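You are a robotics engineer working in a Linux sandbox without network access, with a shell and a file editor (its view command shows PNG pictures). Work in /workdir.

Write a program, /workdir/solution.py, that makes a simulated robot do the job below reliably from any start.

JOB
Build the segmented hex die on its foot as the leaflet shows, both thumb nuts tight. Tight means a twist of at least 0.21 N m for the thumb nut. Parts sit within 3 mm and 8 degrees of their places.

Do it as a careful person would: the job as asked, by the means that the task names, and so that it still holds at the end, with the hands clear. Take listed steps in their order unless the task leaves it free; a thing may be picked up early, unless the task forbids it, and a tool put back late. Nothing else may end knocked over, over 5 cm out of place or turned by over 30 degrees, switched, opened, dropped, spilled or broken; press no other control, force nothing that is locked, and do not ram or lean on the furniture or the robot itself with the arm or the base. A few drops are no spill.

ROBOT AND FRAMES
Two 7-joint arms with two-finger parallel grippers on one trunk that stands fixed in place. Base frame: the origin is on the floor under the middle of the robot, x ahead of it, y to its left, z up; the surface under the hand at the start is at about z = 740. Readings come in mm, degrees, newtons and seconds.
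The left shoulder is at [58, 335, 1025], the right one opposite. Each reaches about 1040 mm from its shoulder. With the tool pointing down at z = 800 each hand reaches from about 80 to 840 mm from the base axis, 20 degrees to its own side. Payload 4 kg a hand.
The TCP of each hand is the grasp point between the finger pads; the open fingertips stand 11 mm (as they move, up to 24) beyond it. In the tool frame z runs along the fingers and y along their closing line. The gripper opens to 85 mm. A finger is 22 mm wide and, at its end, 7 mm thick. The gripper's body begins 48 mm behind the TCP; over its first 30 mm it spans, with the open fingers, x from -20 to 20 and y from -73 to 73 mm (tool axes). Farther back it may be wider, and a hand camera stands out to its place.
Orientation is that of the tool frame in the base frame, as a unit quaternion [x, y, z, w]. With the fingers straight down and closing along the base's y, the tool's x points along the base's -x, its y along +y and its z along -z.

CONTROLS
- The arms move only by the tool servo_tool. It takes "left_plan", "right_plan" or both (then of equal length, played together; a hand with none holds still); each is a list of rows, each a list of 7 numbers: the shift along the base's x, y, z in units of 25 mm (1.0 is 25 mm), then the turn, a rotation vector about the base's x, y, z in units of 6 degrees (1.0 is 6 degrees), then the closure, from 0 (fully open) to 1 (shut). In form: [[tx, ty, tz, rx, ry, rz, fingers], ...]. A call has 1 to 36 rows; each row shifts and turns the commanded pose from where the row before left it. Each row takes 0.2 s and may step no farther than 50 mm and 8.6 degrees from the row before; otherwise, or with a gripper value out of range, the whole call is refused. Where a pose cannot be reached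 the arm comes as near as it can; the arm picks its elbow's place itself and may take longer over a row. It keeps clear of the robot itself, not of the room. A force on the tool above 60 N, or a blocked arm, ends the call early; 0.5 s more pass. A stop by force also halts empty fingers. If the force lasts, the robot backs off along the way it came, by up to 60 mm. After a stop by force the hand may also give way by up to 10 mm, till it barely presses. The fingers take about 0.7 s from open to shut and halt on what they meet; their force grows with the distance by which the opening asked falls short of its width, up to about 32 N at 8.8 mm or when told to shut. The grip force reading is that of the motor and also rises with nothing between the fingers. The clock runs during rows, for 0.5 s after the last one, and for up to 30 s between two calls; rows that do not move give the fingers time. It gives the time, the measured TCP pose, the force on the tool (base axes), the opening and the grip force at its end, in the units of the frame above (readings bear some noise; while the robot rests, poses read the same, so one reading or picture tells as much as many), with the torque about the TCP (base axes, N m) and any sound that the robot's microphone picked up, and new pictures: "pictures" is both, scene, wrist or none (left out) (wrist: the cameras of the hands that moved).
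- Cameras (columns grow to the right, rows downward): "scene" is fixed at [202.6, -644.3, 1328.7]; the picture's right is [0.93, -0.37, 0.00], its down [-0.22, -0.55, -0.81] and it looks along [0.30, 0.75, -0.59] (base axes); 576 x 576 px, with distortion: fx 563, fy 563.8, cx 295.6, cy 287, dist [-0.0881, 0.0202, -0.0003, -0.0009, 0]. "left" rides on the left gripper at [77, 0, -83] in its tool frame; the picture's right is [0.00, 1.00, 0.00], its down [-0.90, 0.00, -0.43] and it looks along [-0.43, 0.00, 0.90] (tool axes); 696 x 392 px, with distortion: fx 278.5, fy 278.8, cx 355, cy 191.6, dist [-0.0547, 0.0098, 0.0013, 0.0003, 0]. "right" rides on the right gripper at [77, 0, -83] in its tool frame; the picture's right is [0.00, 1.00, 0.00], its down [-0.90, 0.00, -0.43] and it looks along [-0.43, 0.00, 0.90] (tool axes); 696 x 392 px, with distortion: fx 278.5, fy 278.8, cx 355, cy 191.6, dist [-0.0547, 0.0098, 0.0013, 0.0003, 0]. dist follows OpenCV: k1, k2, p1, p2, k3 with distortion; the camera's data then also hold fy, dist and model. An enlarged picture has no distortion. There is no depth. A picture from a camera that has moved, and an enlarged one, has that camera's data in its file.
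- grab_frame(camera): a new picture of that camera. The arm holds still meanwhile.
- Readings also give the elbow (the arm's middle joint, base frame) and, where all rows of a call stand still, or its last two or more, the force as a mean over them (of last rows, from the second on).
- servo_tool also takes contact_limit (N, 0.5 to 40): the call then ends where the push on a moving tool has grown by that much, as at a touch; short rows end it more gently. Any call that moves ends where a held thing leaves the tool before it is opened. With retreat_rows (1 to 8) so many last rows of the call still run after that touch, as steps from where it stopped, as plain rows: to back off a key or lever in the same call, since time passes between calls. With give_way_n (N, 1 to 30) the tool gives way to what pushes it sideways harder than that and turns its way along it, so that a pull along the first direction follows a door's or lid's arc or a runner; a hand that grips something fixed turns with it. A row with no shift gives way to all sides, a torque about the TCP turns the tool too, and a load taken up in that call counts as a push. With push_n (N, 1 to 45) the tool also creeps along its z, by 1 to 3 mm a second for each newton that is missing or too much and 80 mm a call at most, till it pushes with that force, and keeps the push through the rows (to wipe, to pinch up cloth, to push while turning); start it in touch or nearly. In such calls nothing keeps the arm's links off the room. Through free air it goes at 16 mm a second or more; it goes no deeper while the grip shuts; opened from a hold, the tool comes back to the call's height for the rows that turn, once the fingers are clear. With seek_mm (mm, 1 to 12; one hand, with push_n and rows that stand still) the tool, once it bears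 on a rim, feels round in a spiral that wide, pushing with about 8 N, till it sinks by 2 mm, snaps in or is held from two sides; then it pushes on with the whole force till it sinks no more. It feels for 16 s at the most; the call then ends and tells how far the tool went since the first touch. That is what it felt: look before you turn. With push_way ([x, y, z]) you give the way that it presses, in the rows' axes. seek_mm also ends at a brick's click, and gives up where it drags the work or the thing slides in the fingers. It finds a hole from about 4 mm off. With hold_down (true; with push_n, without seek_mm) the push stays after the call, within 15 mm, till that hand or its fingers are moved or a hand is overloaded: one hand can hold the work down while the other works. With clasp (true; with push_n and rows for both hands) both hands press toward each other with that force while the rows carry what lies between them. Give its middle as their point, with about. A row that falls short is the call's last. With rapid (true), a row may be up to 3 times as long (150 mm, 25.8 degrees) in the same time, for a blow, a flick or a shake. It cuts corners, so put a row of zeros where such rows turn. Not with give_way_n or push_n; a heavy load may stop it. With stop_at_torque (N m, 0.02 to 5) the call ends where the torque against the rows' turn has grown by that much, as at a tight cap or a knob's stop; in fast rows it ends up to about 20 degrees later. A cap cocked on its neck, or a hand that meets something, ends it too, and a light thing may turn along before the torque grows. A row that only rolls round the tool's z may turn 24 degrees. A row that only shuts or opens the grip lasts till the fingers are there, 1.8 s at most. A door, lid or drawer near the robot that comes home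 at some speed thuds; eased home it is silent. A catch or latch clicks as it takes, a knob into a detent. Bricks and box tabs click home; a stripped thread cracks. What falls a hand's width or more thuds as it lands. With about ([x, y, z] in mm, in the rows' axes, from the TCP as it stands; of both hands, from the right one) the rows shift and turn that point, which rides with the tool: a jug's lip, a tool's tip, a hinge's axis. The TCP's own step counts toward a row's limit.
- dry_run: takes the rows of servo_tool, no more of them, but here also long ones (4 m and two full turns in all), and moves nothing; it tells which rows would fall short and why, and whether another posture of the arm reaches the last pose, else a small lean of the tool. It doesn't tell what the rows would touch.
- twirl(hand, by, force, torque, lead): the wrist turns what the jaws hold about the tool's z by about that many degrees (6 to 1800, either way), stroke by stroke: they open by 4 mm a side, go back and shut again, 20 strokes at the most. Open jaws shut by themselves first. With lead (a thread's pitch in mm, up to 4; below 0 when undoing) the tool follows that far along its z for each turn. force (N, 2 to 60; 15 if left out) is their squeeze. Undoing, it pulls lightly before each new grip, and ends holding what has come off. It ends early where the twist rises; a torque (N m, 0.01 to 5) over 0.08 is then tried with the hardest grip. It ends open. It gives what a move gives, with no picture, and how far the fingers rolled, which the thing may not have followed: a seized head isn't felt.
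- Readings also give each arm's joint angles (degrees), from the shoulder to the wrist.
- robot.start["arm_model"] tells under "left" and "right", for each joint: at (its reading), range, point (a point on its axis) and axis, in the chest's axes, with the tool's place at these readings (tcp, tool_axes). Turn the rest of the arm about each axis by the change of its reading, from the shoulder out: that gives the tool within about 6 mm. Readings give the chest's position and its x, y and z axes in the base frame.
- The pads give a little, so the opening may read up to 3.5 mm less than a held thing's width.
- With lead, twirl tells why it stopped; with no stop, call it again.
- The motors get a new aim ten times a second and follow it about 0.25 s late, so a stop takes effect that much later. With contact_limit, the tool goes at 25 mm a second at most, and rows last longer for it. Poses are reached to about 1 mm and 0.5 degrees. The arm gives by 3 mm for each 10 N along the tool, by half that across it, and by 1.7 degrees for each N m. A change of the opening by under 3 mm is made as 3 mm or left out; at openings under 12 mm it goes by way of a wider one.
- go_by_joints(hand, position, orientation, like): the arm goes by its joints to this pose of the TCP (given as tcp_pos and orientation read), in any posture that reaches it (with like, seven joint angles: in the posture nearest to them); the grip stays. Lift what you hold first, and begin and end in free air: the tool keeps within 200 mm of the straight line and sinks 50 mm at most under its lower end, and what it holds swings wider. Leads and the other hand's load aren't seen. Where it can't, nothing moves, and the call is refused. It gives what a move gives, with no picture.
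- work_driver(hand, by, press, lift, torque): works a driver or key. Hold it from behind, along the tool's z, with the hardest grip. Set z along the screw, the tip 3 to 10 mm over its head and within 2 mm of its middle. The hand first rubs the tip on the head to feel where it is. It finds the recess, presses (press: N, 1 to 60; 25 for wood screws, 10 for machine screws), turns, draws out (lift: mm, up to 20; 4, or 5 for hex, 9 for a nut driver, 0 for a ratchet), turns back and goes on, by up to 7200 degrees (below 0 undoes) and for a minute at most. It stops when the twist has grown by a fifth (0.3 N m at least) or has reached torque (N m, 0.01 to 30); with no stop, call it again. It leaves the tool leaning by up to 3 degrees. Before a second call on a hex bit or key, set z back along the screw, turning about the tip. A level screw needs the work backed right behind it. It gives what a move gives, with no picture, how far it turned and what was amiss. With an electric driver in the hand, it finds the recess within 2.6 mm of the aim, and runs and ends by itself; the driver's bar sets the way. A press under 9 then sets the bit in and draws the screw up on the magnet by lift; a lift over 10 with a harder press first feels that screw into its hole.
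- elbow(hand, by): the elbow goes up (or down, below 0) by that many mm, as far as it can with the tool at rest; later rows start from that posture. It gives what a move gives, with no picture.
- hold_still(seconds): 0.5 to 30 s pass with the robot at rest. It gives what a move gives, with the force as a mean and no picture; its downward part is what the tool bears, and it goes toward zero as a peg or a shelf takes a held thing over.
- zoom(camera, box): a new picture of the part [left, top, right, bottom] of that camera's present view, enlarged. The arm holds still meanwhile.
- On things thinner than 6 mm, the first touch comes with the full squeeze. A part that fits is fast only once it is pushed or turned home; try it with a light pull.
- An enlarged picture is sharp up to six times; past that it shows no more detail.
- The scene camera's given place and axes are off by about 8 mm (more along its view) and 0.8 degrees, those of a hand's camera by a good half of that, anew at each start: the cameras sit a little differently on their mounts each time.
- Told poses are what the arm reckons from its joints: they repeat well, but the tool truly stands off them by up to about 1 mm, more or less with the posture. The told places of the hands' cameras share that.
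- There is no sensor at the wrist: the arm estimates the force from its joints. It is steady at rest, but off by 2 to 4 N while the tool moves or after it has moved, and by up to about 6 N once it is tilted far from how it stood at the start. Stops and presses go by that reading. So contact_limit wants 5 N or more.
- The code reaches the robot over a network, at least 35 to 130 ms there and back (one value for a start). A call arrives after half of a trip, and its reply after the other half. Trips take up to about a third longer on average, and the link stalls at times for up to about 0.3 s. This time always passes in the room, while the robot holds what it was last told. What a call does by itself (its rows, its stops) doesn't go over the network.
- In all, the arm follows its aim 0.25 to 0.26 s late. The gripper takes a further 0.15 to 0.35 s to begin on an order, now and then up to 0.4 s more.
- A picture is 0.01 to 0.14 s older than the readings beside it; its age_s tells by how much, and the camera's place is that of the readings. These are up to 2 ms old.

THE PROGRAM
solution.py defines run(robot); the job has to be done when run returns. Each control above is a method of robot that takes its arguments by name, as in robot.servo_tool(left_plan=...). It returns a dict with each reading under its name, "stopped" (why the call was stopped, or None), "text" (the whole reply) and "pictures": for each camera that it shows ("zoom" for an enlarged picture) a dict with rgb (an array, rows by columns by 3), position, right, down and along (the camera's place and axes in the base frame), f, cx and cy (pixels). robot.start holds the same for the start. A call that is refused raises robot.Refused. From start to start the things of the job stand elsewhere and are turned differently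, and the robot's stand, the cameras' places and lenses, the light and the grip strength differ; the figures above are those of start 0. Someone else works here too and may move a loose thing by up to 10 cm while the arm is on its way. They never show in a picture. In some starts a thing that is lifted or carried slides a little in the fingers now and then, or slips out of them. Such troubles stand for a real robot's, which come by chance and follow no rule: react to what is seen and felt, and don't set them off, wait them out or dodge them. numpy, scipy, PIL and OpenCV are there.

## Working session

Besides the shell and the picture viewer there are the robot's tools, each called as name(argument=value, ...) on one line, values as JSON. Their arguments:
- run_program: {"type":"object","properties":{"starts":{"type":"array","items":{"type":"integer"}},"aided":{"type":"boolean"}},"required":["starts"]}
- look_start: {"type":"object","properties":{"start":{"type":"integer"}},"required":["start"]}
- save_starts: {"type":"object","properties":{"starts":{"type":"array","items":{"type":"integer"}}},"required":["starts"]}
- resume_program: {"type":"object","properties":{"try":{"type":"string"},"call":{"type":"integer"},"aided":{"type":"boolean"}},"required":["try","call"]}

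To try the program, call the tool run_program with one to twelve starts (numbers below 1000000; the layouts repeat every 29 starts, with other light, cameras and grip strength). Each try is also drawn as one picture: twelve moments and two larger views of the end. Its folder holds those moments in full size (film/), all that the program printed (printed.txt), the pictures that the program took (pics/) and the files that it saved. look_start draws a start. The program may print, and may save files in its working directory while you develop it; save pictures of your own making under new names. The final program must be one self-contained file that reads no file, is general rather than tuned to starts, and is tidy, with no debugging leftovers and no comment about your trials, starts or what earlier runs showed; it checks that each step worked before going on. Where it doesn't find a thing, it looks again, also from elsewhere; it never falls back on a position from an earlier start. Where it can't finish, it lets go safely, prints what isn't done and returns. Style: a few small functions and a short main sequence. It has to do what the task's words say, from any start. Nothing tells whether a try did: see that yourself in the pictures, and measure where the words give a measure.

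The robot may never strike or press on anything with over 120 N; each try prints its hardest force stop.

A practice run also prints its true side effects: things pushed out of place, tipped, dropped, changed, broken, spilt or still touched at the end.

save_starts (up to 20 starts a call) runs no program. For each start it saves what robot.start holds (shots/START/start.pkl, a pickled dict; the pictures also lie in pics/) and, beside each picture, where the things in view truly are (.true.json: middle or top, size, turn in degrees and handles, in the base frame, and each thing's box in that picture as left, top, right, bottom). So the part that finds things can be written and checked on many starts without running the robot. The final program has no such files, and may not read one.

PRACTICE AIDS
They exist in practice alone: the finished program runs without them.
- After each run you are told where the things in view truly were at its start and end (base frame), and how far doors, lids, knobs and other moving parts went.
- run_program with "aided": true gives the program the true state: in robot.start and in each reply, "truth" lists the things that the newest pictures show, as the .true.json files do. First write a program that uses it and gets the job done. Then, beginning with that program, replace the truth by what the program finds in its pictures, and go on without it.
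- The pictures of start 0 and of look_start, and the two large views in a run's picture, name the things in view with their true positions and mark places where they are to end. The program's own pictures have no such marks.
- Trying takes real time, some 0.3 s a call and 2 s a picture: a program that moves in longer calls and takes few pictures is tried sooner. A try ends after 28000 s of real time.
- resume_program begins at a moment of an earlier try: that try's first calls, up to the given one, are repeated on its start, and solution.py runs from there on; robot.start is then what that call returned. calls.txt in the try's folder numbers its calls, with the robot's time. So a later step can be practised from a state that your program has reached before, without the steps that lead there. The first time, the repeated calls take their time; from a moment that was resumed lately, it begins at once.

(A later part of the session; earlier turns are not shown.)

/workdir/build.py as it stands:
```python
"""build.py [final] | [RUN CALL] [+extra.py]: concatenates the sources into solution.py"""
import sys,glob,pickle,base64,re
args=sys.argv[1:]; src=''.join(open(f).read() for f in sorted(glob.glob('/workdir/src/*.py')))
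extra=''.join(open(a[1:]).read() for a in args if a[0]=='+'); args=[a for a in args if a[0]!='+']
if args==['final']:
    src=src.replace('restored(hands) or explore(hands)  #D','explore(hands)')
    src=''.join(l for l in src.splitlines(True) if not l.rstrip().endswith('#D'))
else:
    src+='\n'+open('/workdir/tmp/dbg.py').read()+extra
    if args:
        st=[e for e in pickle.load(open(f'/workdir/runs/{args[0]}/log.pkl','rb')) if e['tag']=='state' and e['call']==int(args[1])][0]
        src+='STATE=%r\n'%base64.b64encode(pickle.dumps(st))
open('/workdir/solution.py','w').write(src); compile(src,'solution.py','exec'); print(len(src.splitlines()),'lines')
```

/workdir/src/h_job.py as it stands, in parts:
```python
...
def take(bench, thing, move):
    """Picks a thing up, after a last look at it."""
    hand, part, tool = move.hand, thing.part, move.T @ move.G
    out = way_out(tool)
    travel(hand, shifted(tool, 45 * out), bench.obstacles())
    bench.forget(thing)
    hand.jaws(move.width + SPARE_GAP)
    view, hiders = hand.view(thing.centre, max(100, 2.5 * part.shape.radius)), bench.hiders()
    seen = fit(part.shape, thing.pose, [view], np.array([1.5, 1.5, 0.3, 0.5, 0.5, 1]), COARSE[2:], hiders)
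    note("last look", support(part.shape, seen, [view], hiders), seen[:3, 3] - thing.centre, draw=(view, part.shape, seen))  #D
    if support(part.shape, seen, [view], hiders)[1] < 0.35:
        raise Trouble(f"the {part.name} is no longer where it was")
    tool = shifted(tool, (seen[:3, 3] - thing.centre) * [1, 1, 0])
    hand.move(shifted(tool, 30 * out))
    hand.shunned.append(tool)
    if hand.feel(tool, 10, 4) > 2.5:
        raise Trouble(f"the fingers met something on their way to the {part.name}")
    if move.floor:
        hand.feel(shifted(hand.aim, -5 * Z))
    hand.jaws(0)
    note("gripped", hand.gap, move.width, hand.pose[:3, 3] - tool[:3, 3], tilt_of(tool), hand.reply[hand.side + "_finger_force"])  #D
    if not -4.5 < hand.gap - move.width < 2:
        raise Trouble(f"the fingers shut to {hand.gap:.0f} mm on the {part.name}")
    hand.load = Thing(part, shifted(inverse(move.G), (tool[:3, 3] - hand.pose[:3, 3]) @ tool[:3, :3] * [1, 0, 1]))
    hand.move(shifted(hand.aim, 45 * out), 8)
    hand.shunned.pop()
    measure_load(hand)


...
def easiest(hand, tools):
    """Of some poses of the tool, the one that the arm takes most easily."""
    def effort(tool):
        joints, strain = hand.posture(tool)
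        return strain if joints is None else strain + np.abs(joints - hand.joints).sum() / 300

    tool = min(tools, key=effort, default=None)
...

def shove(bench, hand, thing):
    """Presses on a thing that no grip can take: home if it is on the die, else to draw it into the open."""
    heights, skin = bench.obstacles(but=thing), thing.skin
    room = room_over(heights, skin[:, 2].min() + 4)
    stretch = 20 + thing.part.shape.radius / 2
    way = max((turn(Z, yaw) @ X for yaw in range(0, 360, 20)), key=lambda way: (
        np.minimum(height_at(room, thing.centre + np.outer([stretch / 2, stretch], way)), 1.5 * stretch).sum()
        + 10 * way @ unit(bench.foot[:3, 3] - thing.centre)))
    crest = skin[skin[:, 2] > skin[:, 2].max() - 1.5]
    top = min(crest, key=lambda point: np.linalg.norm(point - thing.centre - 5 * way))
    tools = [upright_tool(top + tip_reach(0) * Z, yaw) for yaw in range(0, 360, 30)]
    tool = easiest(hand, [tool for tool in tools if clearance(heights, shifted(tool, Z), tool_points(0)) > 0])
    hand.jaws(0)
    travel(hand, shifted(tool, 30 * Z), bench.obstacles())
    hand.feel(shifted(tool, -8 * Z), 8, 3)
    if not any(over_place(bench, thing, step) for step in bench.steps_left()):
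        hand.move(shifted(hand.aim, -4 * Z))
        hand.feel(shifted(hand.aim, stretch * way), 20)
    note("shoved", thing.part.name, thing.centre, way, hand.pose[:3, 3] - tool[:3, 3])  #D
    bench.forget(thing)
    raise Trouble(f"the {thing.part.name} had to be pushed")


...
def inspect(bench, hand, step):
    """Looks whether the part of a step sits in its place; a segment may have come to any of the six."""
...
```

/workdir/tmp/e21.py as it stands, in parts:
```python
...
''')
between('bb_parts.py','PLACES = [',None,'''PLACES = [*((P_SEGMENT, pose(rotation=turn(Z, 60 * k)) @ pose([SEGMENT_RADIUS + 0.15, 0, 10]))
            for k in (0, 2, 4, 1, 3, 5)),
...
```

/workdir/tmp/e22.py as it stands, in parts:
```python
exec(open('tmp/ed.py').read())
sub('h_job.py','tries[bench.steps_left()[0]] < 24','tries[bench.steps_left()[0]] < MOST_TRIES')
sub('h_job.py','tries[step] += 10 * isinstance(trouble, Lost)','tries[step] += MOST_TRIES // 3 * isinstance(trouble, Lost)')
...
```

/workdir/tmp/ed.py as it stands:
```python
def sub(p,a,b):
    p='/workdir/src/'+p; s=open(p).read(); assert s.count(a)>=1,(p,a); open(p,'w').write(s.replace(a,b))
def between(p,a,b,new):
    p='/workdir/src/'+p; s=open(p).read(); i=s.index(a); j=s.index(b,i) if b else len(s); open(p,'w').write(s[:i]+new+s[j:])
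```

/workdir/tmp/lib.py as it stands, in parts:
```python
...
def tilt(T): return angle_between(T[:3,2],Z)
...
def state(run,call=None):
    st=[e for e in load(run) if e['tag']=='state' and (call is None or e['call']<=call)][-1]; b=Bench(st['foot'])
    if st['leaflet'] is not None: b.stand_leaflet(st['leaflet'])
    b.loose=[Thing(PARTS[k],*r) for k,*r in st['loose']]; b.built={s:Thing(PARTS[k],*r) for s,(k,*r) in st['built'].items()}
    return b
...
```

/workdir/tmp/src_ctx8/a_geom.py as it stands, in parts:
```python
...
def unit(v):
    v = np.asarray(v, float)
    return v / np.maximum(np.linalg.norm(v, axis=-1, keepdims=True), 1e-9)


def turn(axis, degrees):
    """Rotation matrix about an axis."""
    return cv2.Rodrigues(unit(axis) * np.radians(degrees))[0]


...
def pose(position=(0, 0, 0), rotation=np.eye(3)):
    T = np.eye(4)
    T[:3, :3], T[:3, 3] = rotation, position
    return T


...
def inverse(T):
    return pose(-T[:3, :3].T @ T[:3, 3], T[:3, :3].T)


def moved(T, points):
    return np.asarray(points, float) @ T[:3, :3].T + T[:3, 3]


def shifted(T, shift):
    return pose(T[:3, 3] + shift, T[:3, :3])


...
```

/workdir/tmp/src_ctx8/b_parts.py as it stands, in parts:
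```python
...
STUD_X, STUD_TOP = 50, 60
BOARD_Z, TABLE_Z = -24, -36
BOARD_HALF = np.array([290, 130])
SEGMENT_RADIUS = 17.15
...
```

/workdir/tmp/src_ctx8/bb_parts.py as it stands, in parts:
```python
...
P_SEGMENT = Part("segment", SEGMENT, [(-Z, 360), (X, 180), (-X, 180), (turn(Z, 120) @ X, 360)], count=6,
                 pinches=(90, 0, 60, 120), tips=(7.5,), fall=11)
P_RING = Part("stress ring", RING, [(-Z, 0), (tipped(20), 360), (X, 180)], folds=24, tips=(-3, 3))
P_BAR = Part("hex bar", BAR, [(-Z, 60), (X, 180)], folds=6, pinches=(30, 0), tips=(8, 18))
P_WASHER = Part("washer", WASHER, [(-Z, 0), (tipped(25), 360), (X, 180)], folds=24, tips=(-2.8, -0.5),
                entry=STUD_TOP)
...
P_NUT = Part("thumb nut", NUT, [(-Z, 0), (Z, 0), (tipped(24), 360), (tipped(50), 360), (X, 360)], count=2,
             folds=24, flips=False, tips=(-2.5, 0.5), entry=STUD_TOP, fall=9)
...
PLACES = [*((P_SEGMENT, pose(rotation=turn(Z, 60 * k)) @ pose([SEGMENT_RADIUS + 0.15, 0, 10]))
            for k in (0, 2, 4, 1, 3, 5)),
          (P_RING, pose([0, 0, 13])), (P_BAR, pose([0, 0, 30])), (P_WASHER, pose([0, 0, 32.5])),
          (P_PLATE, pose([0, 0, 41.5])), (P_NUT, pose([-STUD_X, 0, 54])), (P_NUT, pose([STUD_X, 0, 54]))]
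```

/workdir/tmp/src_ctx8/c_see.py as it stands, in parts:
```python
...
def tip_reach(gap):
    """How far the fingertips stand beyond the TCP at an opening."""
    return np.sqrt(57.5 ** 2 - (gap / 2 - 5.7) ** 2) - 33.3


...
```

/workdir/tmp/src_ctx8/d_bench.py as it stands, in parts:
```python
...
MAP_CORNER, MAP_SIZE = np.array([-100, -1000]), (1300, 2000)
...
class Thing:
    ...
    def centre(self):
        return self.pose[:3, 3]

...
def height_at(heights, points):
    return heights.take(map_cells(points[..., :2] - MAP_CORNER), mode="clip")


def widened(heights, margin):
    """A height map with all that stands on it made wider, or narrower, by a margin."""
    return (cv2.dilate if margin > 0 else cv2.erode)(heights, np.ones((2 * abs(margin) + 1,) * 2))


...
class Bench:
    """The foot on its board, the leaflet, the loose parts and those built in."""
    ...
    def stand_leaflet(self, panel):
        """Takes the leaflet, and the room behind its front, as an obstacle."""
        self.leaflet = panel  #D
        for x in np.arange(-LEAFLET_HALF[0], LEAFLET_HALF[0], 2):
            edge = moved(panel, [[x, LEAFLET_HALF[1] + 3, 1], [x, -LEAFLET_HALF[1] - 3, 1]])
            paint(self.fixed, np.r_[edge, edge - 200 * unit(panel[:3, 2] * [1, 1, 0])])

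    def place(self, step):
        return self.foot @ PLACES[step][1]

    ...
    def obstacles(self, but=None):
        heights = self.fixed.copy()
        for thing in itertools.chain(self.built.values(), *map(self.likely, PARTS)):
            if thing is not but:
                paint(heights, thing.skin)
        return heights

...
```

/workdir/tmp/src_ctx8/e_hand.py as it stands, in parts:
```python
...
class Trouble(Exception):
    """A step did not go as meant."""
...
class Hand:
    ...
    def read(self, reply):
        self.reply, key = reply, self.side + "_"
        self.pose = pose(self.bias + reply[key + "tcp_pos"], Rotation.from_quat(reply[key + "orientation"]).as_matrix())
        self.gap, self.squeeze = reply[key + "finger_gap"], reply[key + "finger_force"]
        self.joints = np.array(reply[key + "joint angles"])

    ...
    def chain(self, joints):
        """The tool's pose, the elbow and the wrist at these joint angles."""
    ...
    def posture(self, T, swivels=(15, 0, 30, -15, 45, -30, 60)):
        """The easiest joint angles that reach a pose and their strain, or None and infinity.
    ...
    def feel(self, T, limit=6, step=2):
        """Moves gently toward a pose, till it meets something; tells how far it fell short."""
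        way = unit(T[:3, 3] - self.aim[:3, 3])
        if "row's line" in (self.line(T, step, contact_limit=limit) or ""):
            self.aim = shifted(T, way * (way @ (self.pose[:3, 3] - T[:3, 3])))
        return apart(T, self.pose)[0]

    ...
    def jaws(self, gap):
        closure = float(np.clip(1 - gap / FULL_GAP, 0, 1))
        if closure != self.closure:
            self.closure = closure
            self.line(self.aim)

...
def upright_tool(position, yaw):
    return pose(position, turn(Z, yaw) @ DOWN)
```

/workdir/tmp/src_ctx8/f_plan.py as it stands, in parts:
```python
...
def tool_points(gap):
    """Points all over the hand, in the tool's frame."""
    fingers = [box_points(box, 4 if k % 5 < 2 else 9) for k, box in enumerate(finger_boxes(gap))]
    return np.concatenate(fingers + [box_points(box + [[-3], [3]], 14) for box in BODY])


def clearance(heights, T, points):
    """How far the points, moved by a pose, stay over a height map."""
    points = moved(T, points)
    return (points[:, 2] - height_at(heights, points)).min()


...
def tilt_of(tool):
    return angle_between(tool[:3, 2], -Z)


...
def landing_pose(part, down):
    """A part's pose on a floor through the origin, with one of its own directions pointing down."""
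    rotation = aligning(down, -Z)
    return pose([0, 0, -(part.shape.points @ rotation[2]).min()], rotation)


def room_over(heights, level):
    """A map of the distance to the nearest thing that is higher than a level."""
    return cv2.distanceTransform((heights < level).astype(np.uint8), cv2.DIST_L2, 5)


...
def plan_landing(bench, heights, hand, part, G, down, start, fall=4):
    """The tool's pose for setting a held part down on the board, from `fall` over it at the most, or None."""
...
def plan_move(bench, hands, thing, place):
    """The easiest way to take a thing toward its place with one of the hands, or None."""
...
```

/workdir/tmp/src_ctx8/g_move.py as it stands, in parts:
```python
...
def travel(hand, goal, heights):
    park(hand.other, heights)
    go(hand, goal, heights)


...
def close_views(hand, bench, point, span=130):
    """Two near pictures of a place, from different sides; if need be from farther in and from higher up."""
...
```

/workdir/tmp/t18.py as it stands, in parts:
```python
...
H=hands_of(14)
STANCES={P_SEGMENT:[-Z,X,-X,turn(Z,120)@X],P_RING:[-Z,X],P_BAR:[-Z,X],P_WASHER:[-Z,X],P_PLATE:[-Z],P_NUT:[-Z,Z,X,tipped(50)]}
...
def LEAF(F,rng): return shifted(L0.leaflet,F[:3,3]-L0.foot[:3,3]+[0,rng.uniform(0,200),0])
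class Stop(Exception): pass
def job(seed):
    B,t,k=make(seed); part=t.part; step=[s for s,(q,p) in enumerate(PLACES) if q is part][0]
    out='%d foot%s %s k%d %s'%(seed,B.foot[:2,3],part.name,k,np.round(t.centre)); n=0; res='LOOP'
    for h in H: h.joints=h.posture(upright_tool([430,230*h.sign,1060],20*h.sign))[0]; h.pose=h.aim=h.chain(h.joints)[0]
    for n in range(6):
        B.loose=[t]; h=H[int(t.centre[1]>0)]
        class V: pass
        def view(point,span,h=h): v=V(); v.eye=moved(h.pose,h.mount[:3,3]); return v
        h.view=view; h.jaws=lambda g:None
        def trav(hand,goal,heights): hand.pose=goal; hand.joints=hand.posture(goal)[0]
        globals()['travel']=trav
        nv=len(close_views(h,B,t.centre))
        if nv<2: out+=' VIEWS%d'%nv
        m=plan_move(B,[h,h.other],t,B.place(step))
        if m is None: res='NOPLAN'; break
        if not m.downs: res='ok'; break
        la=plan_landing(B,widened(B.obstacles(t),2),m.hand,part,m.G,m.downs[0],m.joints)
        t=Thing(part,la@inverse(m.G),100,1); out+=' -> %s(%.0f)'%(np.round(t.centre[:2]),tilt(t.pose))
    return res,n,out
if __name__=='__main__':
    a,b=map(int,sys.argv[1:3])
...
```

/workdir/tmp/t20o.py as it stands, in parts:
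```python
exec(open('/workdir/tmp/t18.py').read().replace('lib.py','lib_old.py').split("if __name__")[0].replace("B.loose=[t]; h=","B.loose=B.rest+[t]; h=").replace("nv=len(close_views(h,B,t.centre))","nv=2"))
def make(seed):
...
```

View /workdir/tmp/a.png

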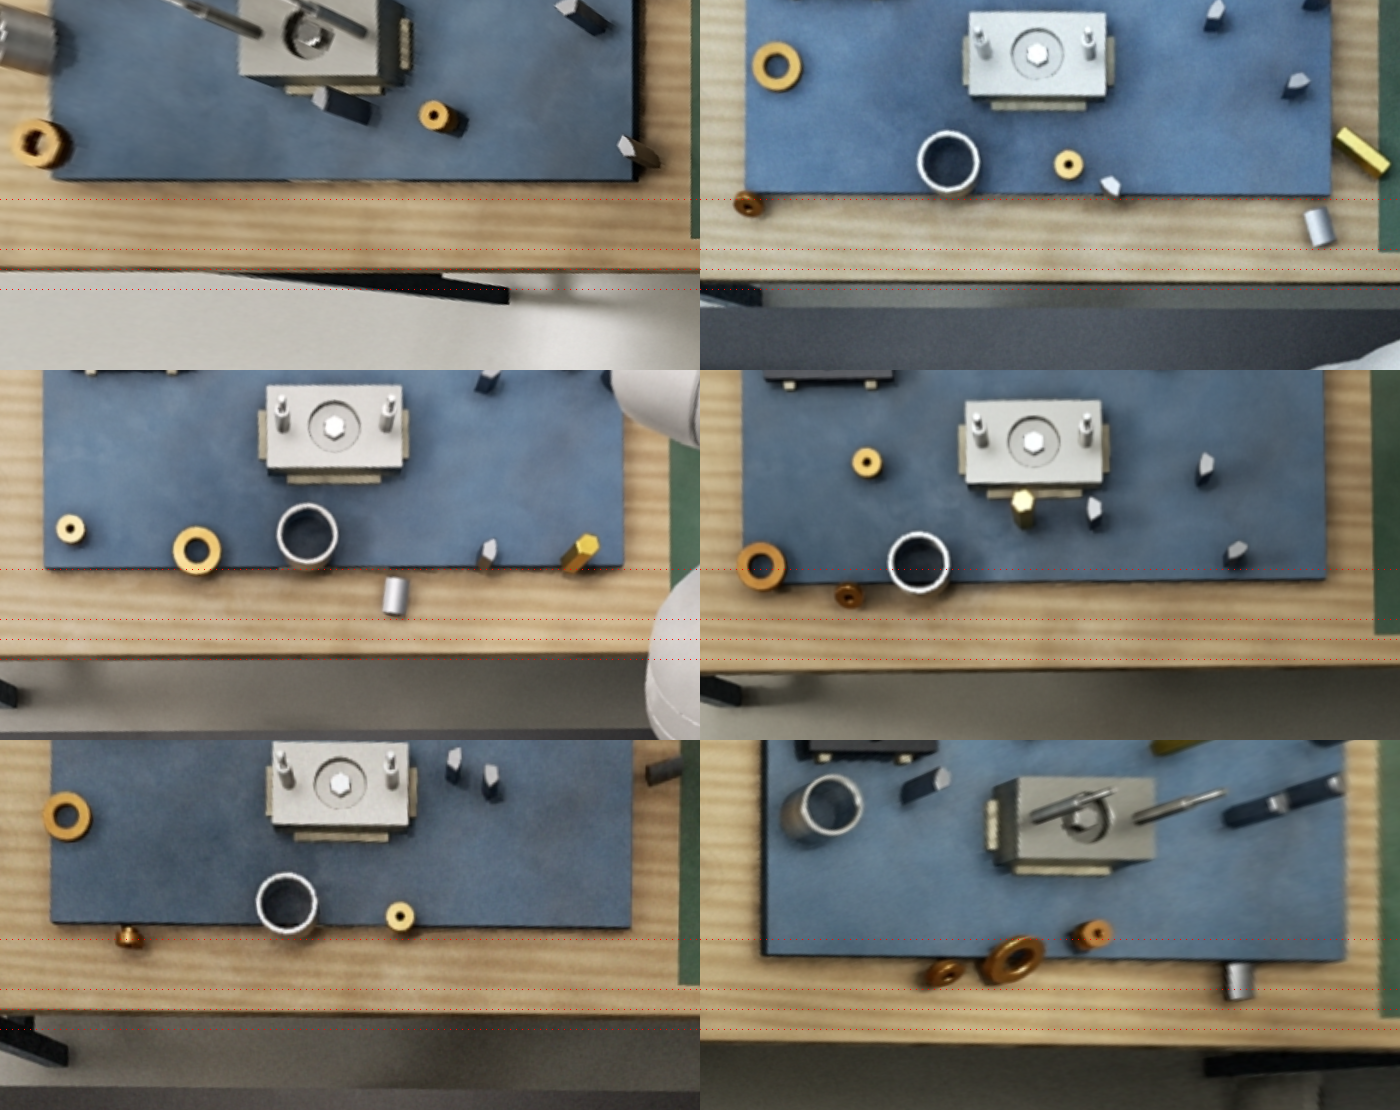

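```bash
cd /workdir && python - <<'E'
import sys; sys.path.insert(0,'tmp')
from ed import sub, between
sub('b_parts.py','BOARD_Z, TABLE_Z = -24, -36\n','BOARD_Z, TABLE_Z, TABLE_FRONT = -24, -36, -220\n')
sub('h_job.py','''        return strain if joints is None else strain + np.abs(joints - hand.joints).sum() / 300
''','''        return strain if joints is None else strain + np.abs(joints - hand.joints).sum() / 300 + tilt_of(tool) / 15
''')
between('h_job.py','def shove(','    hand.jaws(0)\n    travel(hand, shifted(tool, 30 * Z), bench.obstacles())','''def way_to_room(bench, heights, thing):
    """A short shift that takes a thing away from what stands about it, and not near the table's edge."""
    room, stretch = room_over(heights, thing.skin[:, 2].min() + 4), 20 + thing.part.shape.radius / 2

    def gain(way):
        path = thing.centre + np.outer([stretch / 2, stretch], way)
        spaces = np.minimum(height_at(room, path), path[:, 0] - bench.foot[0, 3] - TABLE_FRONT)
        return np.minimum(spaces, 1.5 * stretch).sum() + 10 * way @ unit(bench.foot[:3, 3] - thing.centre)

    return stretch * max((turn(Z, yaw) @ X for yaw in range(0, 360, 20)), key=gain)


def shove(bench, hand, thing):
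    """Presses on a thing that no grip can take: home if it is on the die, else to draw it into the open."""
    heights, skin = bench.obstacles(but=thing), thing.skin
    drag = way_to_room(bench, heights, thing)
    crest = skin[skin[:, 2] > skin[:, 2].max() - 1.5]
    top = min(crest, key=lambda point: np.linalg.norm(point - thing.centre - 5 * unit(drag)))
    tools = [pose(top, turn(Y, lean)) @ upright_tool(tip_reach(0) * Z, yaw)
             for lean in range(-30, 41, 10) for yaw in range(0, 360, 30)]
    tool = easiest(hand, [tool for tool in tools if clearance(heights, shifted(tool, Z), tool_points(0)) > 0
                          and hand.posture(shifted(tool, drag))[0] is not None])
''')
sub('h_job.py','hand.feel(shifted(hand.aim, stretch * way), 20)','hand.feel(shifted(hand.aim, drag), 20)')
sub('h_job.py','thing.centre, way, hand.pose[:3, 3] - tool[:3, 3])','thing.centre, drag, tilt_of(tool), hand.pose[:3, 3] - tool[:3, 3])')
E
cat > tmp/t23.py <<'E'
exec(open('/workdir/tmp/t18.py').read().split("def job(")[0])
def make(seed):
    rng=np.random.default_rng(seed)
    F=pose([rng.choice([405,405,455,505,555]),rng.choice([-140,-90,-40,10,60]),776],turn(Z,-90)); B=Bench(F); B.stand_leaflet(LEAF(F,rng))
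    part=[P_SEGMENT,P_SEGMENT,P_SEGMENT,P_SEGMENT,P_RING,P_BAR,P_WASHER,P_NUT,P_NUT][rng.integers(9)]; k=rng.integers(len(STANCES[part]))
    while True:
        p=F[:3,3]+[rng.uniform(-205,220),rng.uniform(-380,380),0]
        T=pose(p,turn(Z,rng.uniform(0,360)))@landing_pose(part,STANCES[part][k]); T[2,3]-=F[2,3]
        sk=moved(T,part.skin); h=height_at(B.fixed,sk)
        near=height_at(B.fixed,np.array([sk+[a,b,0] for a in(-8,8) for b in (-8,8)]).reshape(-1,3))
        if np.ptp(h)<1 and h.max()<755 and (near.max()>h.max()+3 or p[0]<F[0,3]-185 and rng.random()<.3): T[2,3]+=h.max(); break
    return B,Thing(part,T,100,1),k
def job(seed):
    B,t,k=make(seed); part=t.part; step=[s for s,(q,p) in enumerate(PLACES) if q is part][0]
    out='%d foot%s %s k%d %s'%(seed,B.foot[:2,3],part.name,k,np.round(t.centre)); n=0; res='LOOP'
    for h in H: h.joints=h.posture(upright_tool([430,230*h.sign,1060],20*h.sign))[0]; h.pose=h.aim=h.chain(h.joints)[0]
    for n in range(8):
        B.loose=[t]; h=H[int(t.centre[1]>0)]
        class V: pass
        def view(point,span,h=h): v=V(); v.eye=moved(h.pose,h.mount[:3,3]); return v
        h.view=view; h.jaws=lambda g:None
        def trav(hand,goal,heights):
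            hand.pose=hand.aim=goal; hand.joints=hand.posture(goal)[0]
            if hand.joints is None: raise Trouble('approach')
        globals()['travel']=trav
        nv=len(close_views(h,B,t.centre))
        if nv<2: out+=' VIEWS%d'%nv
        m=plan_move(B,[h,h.other],t,B.place(step))
        if m is None:
            h.feel=lambda *a:None; h.move=lambda *a:None
            try: shove(B,h,t)
            except Trouble as e:
                if 'pushed' not in str(e): res='NOSHOVE '+str(e); break
            d=way_to_room(B,B.obstacles(but=t),t); t=Thing(part,shifted(t.pose,d),100,1); out+=' push(%.0f)-> %s'%(tilt_of(h.pose),np.round(t.centre[:2]))
            if t.centre[0]-B.foot[0,3]<-200: out+=' EDGE'
            continue
        if not m.downs: res='ok'; break
        la=plan_landing(B,widened(B.obstacles(t),2),m.hand,part,m.G,m.downs[0],m.joints)
        t=Thing(part,la@inverse(m.G),100,1); out+=' -> %s(%.0f)'%(np.round(t.centre[:2]),tilt(t.pose))
    return res,n,out
if __name__=='__main__':
    a,b=map(int,sys.argv[1:3])
    with mp.Pool(os.cpu_count()) as P: R=P.map(job,range(a,b) if len(sys.argv)<4 else [int(x) for x in sys.argv[3].split(",")],1)
    import collections; print(collections.Counter((r[0],r[1]) for r in R)); print(sum('push' in r[2] for r in R),'pushed')
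    for r in R:
        if r[0]!='ok' or r[1]>3 or 'VIEWS' in r[2] or 'EDGE' in r[2] or 'push(' in r[2].replace('push(0)',''): print(*r)
E
time python tmp/t23.py 0 240
```

```text
Counter({('ok', 1): 140, ('ok', 0): 66, ('ok', 2): 26, ('LOOP', 7): 4, ('ok', 3): 4})
19 pushed
LOOP 7 3 foot[ 555. -140.] segment k3 [ 711. -221.  748.] push(0)-> [ 706. -191.] push(0)-> [ 701. -161.] push(0)-> [ 706. -131.] push(0)-> [ 701. -161.] push(0)-> [ 706. -131.] push(0)-> [ 701. -161.] push(0)-> [ 706. -131.] push(0)-> [ 701. -161.]
ok 2 36 foot[ 405. -140.] segment k3 [ 260. -270.  748.] push(30)-> [ 230. -270.] -> [ 297. -160.](0)
LOOP 7 49 foot[405. -90.] segment k1 [557. -30. 747.] push(0)-> [551. -60.] push(0)-> [557. -90.] push(0)-> [ 562. -120.] push(0)-> [557. -90.] push(0)-> [ 562. -120.] push(0)-> [557. -90.] push(0)-> [ 562. -120.] push(0)-> [557. -90.]
LOOP 7 73 foot[555. -40.] segment k1 [ 713. -290.  747.] push(0)-> [ 708. -260.] push(0)-> [ 713. -230.] push(0)-> [ 708. -200.] push(0)-> [ 703. -170.] push(0)-> [ 708. -140.] push(0)-> [ 703. -110.] push(0)-> [708. -80.] push(0)-> [703. -50.]
ok 3 74 foot[405.  60.] thumb nut k2 [615. 280. 754.] push(10)-> [601. 304.] -> [423. 320.](90) -> [423. 320.](0)
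ok 2 138 foot[505. -40.] segment k2 [699. 236. 747.] push(10)-> [684. 263.] -> [523. 160.](0)
ok 2 164 foot[ 455. -140.] segment k1 [645.  45. 747.] push(10)-> [630.  71.] -> [455.  40.](0)
LOOP 7 196 foot[405.  60.] segment k2 [551. 190. 747.] push(0)-> [556. 160.] push(0)-> [551. 130.] push(0)-> [556. 100.] push(0)-> [551.  70.] push(0)-> [556.  40.] push(0)-> [551.  70.] push(0)-> [556.  40.] push(0)-> [551.  70.]
ok 2 212 foot[405. -40.] segment k1 [ 258. -174.  747.] push(30)-> [ 229. -164.] -> [ 315. -180.](0)
real	3m18.208s
user	6m30.688s
sys	0m1.496s
```

```bash
cd /workdir && cat > tmp/t24.py <<'E'
exec(open('/workdir/tmp/t23.py').read().split("def job(")[0])
B,t,k=make(49); print(t.centre,t.pose[:3,2]); print(B.leaflet, B.foot[:3,3])
hs=B.obstacles()
print([(x,int(height_at(hs,np.array([x,-30.,0])))) for x in range(530,640,6)])
for r in ('025_start88','025_start96','025_start74','025_start97','025_start90','025_start73'):
    b=state(r); hs=b.obstacles(); f=b.foot[0,3]; y=b.leaflet[1,3]
    print(r,b.leaflet[:3,3]-b.foot[:3,3],[next(x for x in range(135,400) if height_at(b.fixed,np.array([f+x,y+dy,0]))>745) for dy in (-200,0,200)])
E
python tmp/t24.py; grep -n "pushed\|shoved" -B4 -A8 runs/025_start88/notes.txt | cut -c1-220
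```

```text
116-[312] sits 3 segment 0.62 [-0.24 -0.28 -0.06] 1.90
117-[312] SITS NOT 5 segment 0.22 [0.08 0.31 4.1 ] 1.89
118-[312] == step 5 advance clock 696.20 real 704 cpu 89
119-[316] close segment 0.76 [336.58  79.97 758.91] [1.   0.08 0.  ] None
120:[321] shoved segment [336.58  79.97 758.91] [0.94 0.34 0.  ] [27.68  8.99  0.18]
121:[321] TROUBLE the segment had to be pushed
122-[321] == step 5 recover clock 719.70 real 726 cpu 90
123-[328] foot seen (1250.07 0.66)
124-[328] SITS NOT 5 segment 0.31 [0.99 0.75 1.69] 5.28
125-[328] sits 0 segment 0.77 [0.03 0.48 0.15] 0.39
126-[328] sits 1 segment 0.76 [ 0.18 -0.23  0.17] 0.97
127-[328] sits 2 segment 0.77 [0.08 0.33 0.09] 0.56
128-[328] sits 3 segment 0.73 [0.1  0.07 0.22] 0.93
129-[328] sits 4 segment 0.78 [0.22 0.56 0.22] 0.76Traceback (most recent call last):
  File "/workdir/tmp/t24.py", line 1, in <module>
    exec(open('/workdir/tmp/t23.py').read().split("def job(")[0])
    ~~~~^^^^^^^^^^^^^^^^^^^^^^^^^^^^^^^^^^^^^^^^^^^^^^^^^^^^^^^^^
  File "<string>", line 1
    exec(open('/workdir/tmp/t18.py').read().split("
                                                  ^
SyntaxError: unterminated string literal (detected at line 1)
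```

```bash
cd /workdir && sed -i '1s/.*/exec(open("\/workdir\/tmp\/t23.py").read().split("if __name__")[0])/' tmp/t24.py && python tmp/t24.py
```

```text
[556.78 -29.77 746.75] [ 0.69 -0.73  0.  ]
[[  0.5   -0.03  -0.87 654.91]
 [  0.02   1.    -0.02 -88.27]
 [  0.87  -0.01   0.5  875.19]
 [  0.     0.     0.     1.  ]] [405. -90. 776.]
[(530, 752), (536, 740), (542, 740), (548, 740), (554, 740), (560, 740), (566, 740), (572, 740), (578, 748), (584, 758), (590, 769), (596, 779), (602, 790), (608, 800), (614, 810), (620, 821), (626, 831), (632, 841), (638, 852)]
025_start88 [257.43 -32.83  99.6 ] [195, 183, 170]
025_start96 [245.48  -0.08  98.9 ] [182, 170, 158]
025_start74 [247.65  35.96  98.4 ] [170, 173, 176]
025_start97 [249.92  72.08  99.49] [190, 174, 158]
025_start90 [279.19 -61.38 105.48] [192, 202, 211]
025_start73 [289.32  29.03  98.38] [226, 214, 202]
```

```bash
cd /workdir && python - <<'E'
import sys; sys.path.insert(0,'tmp')
from ed import sub, between
between('h_job.py','def way_to_room(','def shove(','''def way_to_room(bench, heights, thing):
    """A short shift that takes a thing toward open room, away from what stands about it and the table's edge."""
    stretch, middle = 20 + thing.part.shape.radius / 2, bench.foot[:3, 3]
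    from_edge = np.arange(MAP_SIZE[0])[:, None] + MAP_CORNER[0] - middle[0] - TABLE_FRONT
    room = np.minimum(room_over(heights, thing.skin[:, 2].min() + 4), from_edge)
    to_open = np.argwhere(room > 1.2 * stretch) + MAP_CORNER - thing.centre[:2]
    pull = unit(np.r_[to_open[np.linalg.norm(to_open, axis=1).argmin()], 0] + 10 * unit(middle - thing.centre))

    def gain(way):
        spaces = height_at(room, thing.centre + np.outer([stretch / 2, stretch], way))
        return np.minimum(spaces, 1.5 * stretch).sum() + 10 * way @ pull

    return stretch * max((turn(Z, yaw) @ X for yaw in range(0, 360, 20)), key=gain)


''')
E
sed -i 's/for n in range(8):/for n in range(12):/' tmp/t23.py; time python tmp/t23.py 0 1 3,36,49,73,74,138,164,196,212;  time python tmp/t23.py 240 520
```

```text
Counter({('ok', 2): 4, ('ok', 4): 2, ('ok', 9): 1, ('ok', 7): 1, ('ok', 3): 1})
9 pushed
ok 9 3 foot[ 555. -140.] segment k3 [ 711. -221.  748.] push(0)-> [ 706. -251.] push(0)-> [ 711. -281.] push(0)-> [ 706. -310.] push(0)-> [ 711. -340.] push(0)-> [ 706. -370.] push(0)-> [ 711. -400.] push(0)-> [ 706. -430.] push(0)-> [ 711. -460.] -> [ 663. -400.](0)
ok 2 36 foot[ 405. -140.] segment k3 [ 260. -270.  748.] push(30)-> [ 230. -270.] -> [ 297. -160.](0)
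ok 7 49 foot[405. -90.] segment k1 [557. -30. 747.] push(0)-> [551.   0.] push(0)-> [557.  30.] push(0)-> [551.  60.] push(0)-> [557.  90.] push(0)-> [551. 120.] push(0)-> [567. 146.] -> [477.  10.](0)
ok 4 73 foot[555. -40.] segment k1 [ 713. -290.  747.] push(0)-> [ 708. -320.] push(0)-> [ 723. -346.] push(0)-> [ 718. -376.] -> [ 627. -280.](0)
ok 3 74 foot[405.  60.] thumb nut k2 [615. 280. 754.] push(10)-> [601. 304.] -> [423. 320.](90) -> [423. 320.](0)
ok 2 138 foot[505. -40.] segment k2 [699. 236. 747.] push(10)-> [684. 263.] -> [523. 160.](0)
ok 2 164 foot[ 455. -140.] segment k1 [645.  45. 747.] push(20)-> [640.  75.] -> [455.  40.](0)
ok 4 196 foot[405.  60.] segment k2 [551. 190. 747.] push(0)-> [556. 220.] push(0)-> [551. 250.] push(0)-> [574. 269.] -> [423. 260.](0)
ok 2 212 foot[405. -40.] segment k1 [ 258. -174.  747.] push(30)-> [ 229. -164.] -> [ 315. -180.](0)
Counter({('ok', 1): 159, ('ok', 0): 77, ('ok', 2): 36, ('ok', 7): 2, ('ok', 3): 2, ('ok', 8): 2, ('LOOP', 11): 1, ('ok', 6): 1})
19 pushed
ok 7 259 foot[405. -40.] thumb nut k2 [556.  56. 754.] push(0)-> [552.  84.] push(0)-> [556. 111.] push(0)-> [552. 138.] push(0)-> [556. 166.] push(0)-> [570. 190.] -> [513.  60.](90) -> [477.  60.](0)
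ok 2 296 foot[405.  10.] segment k1 [ 254. -231.  747.] push(30)-> [ 230. -212.] -> [ 297. -130.](0)
ok 2 319 foot[555. -90.] segment k1 [747. 199. 747.] push(10)-> [742. 229.] -> [555. 170.](0)
ok 3 338 foot[455.  10.] thumb nut k1 [ 660. -148.  748.] push(10)-> [ 655. -176.] -> [ 563. -170.](90) -> [ 563. -150.](0)
ok 8 384 foot[405. -40.] segment k2 [557.   9. 747.] push(0)-> [562. -21.] push(0)-> [557. -51.] push(0)-> [562. -81.] push(0)-> [ 557. -111.] push(0)-> [ 562. -141.] push(0)-> [ 557. -170.] push(0)-> [ 562. -200.] -> [ 495. -160.](0)
ok 7 405 foot[405.  60.] segment k2 [559.  30. 747.] push(0)-> [553.  60.] push(0)-> [559.  90.] push(0)-> [553. 119.] push(0)-> [559. 149.] push(0)-> [553. 179.] push(0)-> [559. 209.] -> [477. 160.](0)
ok 8 410 foot[405. -40.] thumb nut k3 [567. -52. 751.] push(0)-> [553. -76.] push(0)-> [ 558. -103.] push(0)-> [ 563. -131.] push(0)-> [ 558. -158.] push(0)-> [ 563. -185.] push(0)-> [ 558. -213.] -> [ 513. -180.](50) -> [ 513. -160.](0)
LOOP 11 414 foot[555. -40.] segment k2 [705.  70. 747.] push(0)-> [700. 100.] push(0)-> [705. 130.] push(0)-> [700. 160.] push(0)-> [715. 186.] push(0)-> [731. 213.] push(0)-> [761. 213.] push(10)-> [731. 213.] push(0)-> [761. 213.] push(10)-> [731. 213.] push(0)-> [761. 213.] push(10)-> [731. 213.] push(0)-> [761. 213.]
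ok 6 453 foot[ 505. -140.] segment k1 [656. -59. 747.] push(0)-> [651. -29.] push(0)-> [656.   1.] push(0)-> [651.  31.] push(0)-> [656.  61.] push(0)-> [679.  80.] -> [505.  80.](0)
ok 2 503 foot[405. -40.] segment k2 [317. 268. 747.] push(20)-> [322. 298.] -> [333. 200.](0)
real	0m17.891s
user	0m34.028s
sys	0m0.673s

real	4m8.755s
user	8m11.200s
sys	0m1.438s
```

```bash
cd /workdir && cat tmp/dbg.py | head -70; python build.py 025_start96 235; sed -n 233,238p runs/025_start96/calls.txt | cut -c1-150
```

```text
import pickle, time, base64, traceback
np.set_printoptions(precision=2,suppress=True,linewidth=200)
NOTES=open('notes.txt','w'); LOG=[]; CALLS=[0]; T0=time.time(); STATE=None
def fmt(a):
    if isinstance(a,(float,np.floating)): return '%.2f'%a
    if isinstance(a,(tuple,list)): return '('+' '.join(map(fmt,a))+')'
    return str(a)
def note(*a,draw=None):
    print('[%d]'%CALLS[0],*map(fmt,a),file=NOTES,flush=True)
    if draw:
        v,S,T=draw; im=v.rgb.copy()
        for u,w in v.project(moved(T,S.points[v.shown(S,T)])): cv2.circle(im,(int(u*4),int(w*4)),3,(255,0,0),-1,cv2.LINE_AA,2)
        cv2.imwrite('d%04d_%s.jpg'%(CALLS[0],a[0].replace(' ','')),im[...,::-1])
def things(ts): return [(PARTS.index(t.part),t.pose,t.evidence,t.share) for t in ts]
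def snapshot(bench,hands,step,action):
    st=dict(call=CALLS[0],foot=bench.foot,leaflet=bench.leaflet,tightened=set(bench.tightened),action=action.__name__,loads=[things([h.load] if h.load else []) for h in hands],loose=things(bench.loose),built=dict(zip(bench.built,things(bench.built.values()))),hands=[(h.mount,h.bias,h.closure,h.aim,h.offsets[:8]) for h in hands])
    LOG.append(dict(tag='state',**st)); note('== step',step,action.__name__,'clock',hands[0].robot.last['clock'],'real %.0f cpu %.0f'%(time.time()-T0,time.process_time()))
    if time.time()-T0>CAP: raise Done
    return ORDER(bench,hands,step)
class Done(BaseException): pass
def ORDER(bench,hands,step): return step
CAP=6000
def restored(hands):
    if STATE is None: return None
    st=pickle.loads(base64.b64decode(STATE)); b=Bench(st['foot'])
    if st['leaflet'] is not None: b.stand_leaflet(st['leaflet'])
    b.loose=[Thing(PARTS[k],*r) for k,*r in st['loose']]; b.built={s:Thing(PARTS[k],*r) for s,(k,*r) in st['built'].items()}
    for h,r in zip(hands,st['hands']): h.mount,h.bias,h.closure,h.aim,h.offsets=r; h.read(h.reply)
    for k,*r in st.get('astray',[]): b.loose.append(Thing(PARTS[k],*r))
    for h,l in zip(hands,st.get('loads',[])):
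        for k,*r in l: h.load=Thing(PARTS[k],*r)
    b.tightened=st.get('tightened',set()); CALLS[0]=st['call']+2
    return b
class Proxy:
    def __init__(s,r):
        s.r=r; s.start=s.last=dict(r.start); s.Refused=r.Refused; s.f=open('trace.txt','w')
        if STATE: s.start['pictures']={c:r.grab_frame(camera=c)['pictures'][c] for c in ('left','right')}
    def __getattr__(s,n):
        def call(**k):
            try: r=getattr(s.r,n)(**k)
            except s.r.Refused as e: note('REFUSED',n,e); raise
            CALLS[0]+=1
            if 'heard' in r.get('text',''): note('HEARD',[l for l in r['text'].split('\n') if 'heard' in l])
            if n not in('zoom','grab_frame','dry_run'):
                s.last=r; side=k.get('hand') or ('left' if 'left_plan' in k else 'right'); plan=np.array(k.get(side+'_plan',[[0]*7]))
                s.f.write('%d %s %s rows%d d%s c%.2f %s -> %s F%s gap%.1f j%s %s\n'%(CALLS[0],n,side[0],len(plan),plan[:,:3].sum(0)*25,plan[-1,6],{a:b for a,b in k.items() if a not in(side+'_plan','hand','like','orientation')},r[side+'_tcp_pos'],r[side+'_contact_force'],r[side+'_finger_gap'],np.round(r[side+'_joint angles']).astype(int),r['stopped'] or ''))
                extra=[l for l in r['text'].split('\n') if not l.startswith(('left_','right_','clock','chest','stopped')) and 'joints allow' not in l]
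                if extra: s.f.write('      '+' | '.join(extra)+'\n')
                s.f.flush()
            return r
        return call
_view=Hand.view
def _logged(self,point,span):
    v=_view(self,point,span)
    LOG.append(dict(tag='view',call=CALLS[0],side=self.side,f=v.focal,c=v.centre,tool=v.tool,mount=v.mount,gap=v.gap,point=point,load=self.load and (PARTS.index(self.load.part),self.load.pose,self.gap)))
    return v
Hand.view=_logged
_run=run
def run(robot):
    try: _run(Proxy(robot))
    except Done: pass
    except Exception: print(traceback.format_exc()[-700:])
    finally: pickle.dump(LOG,open('log.pkl','wb')); print('end real %.0f cpu %.0f calls %d mem %d'%(time.time()-T0,time.process_time(),CALLS[0],__import__('resource').getrusage(0).ru_maxrss/1024))
1864 lines
233 484.7 s zoom
234 490.4 s go_by_joints
235 490.4 s zoom
236 494.9 s go_by_joints
237 494.9 s zoom
238 500.6 s go_by_joints
```

```bash
cd /workdir && cat > tmp/x9.py <<'E'
def ORDER(bench,hands,step):
    if step>5: raise Done
    return step
E
python build.py 025_start96 235 +tmp/x9.py
```

```text
1867 lines
```

resume_program(try="025_start96", call=235)

```text
start 96: the program ran to its end; ended at 642 s after 77 calls; force stops 0; side effects: none; picture: runs/026_start96/film.png
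truly, at the start (base frame, mm): carbide segment middle [520.0, -6.0, 770.0], turned -62.0 degrees; carbide segment middle [464.0, -311.0, 770.0], turned -177.0 degrees; carbide segment middle [276.0, -112.0, 770.0], turned 138.0 degrees; carbide segment middle [377.0, -290.0, 770.0], turned -165.0 degrees; carbide segment middle [244.0, -319.0, 747.0], turned 105.0 degrees; carbide segment middle [444.0, -212.0, 770.0], turned 58.0 degrees; stress ring middle [300.0, 45.0, 765.0], turned -159.0 degrees; hexagon setting bar middle [318.0, -360.0, 750.0], turned -38.0 degrees; face washer middle [397.0, 216.0, 756.0], turned 114.0 degrees; clamp plate middle [493.0, 160.0, 764.0], turned -90.0 degrees; thumb nut middle [300.0, -70.0, 760.0], turned 171.0 degrees; thumb nut middle [265.0, 245.0, 752.0], turned 167.0 degrees; hex die leaflet middle [671.0, -37.0, 873.0], turned -86.0 degrees; die foot middle [405.0, -40.0, 794.0], turned -90.0 degrees; hex die board middle [405.0, -40.0, 750.0], turned -90.0 degrees
truly, at the end (base frame, mm): carbide segment middle [420.0, -31.0, 786.0], turned 30.0 degrees; carbide segment middle [406.0, -57.0, 786.0], turned -90.0 degrees; carbide segment middle [390.0, -32.0, 786.0], turned 150.0 degrees; carbide segment middle [405.0, -22.0, 786.0], turned 89.0 degrees; carbide segment middle [390.0, -49.0, 786.0], turned -147.0 degrees; carbide segment middle [420.0, -48.0, 786.0], turned -30.0 degrees; stress ring middle [300.0, 45.0, 765.0], turned -159.0 degrees; hexagon setting bar middle [318.0, -360.0, 750.0], turned -38.0 degrees; face washer middle [397.0, 216.0, 756.0], turned 114.0 degrees; clamp plate middle [493.0, 160.0, 764.0], turned -90.0 degrees; thumb nut middle [300.0, -70.0, 760.0], turned 171.0 degrees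; thumb nut middle [265.0, 245.0, 752.0], turned 167.0 degrees; die foot middle [405.0, -40.0, 794.0], turned -90.0 degrees; hex die board middle [405.0, -40.0, 750.0], turned -90.0 degrees; hex die leaflet middle [671.0, -37.0, 873.0], turned -86.0 degrees; cloth middle [526.0, -720.0, 761.0], its own corners [[436.0, -805.0, 750.0], [436.0, -699.0, 747.0], [604.0, -714.0, 741.0], [538.0, -823.0, 746.0]], 23% lying open
Trying again: the segment had to be pushed.
end real 551 cpu 10 calls 312 mem 249
```

```bash
cd /workdir
grep -h "foot seen" runs/025_*/notes.txt | awk '{print $NF}' | tr -d ')' | sort -n | head -8 | xargs; grep -h "REFUSED" runs/025_*/notes.txt | cut -c1-200 | sort | uniq -c | sort -rn | head; grep -h "lowered" runs/025_*/notes.txt | grep -v segment | cut -c1-90 | sort -k3,4 | awk '{print}' | sed 's/^\[[0-9]*\] //' | awk -F'[][]' '{split($2,a," "); m[$1]=m[$1]" "a[3]} END{for(k in m) print k,m[k]}'; python build.py
```

```text
0.29 0.34 0.37 0.37 0.38 0.38 0.43 0.43
lowered stress ring   0.22 0.15 0.44 0.25 -0.39 0.55 0.5
lowered clamp plate   0.49 0.53 0.8 0.38 0.28 0.89 0.55
lowered washer   0.47 0.73 0.83 0.71 0.53 0.4 0.52
lowered thumb nut   8.19 8.39 7.45 8.7 8.14 8.17 7.25 8.56 7.68 8.41 8.23 10.87 8.27 8.25
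lowered hex bar   0.71 1.16 0.94 0.75 0.66 1.27 0.87
1863 lines
```

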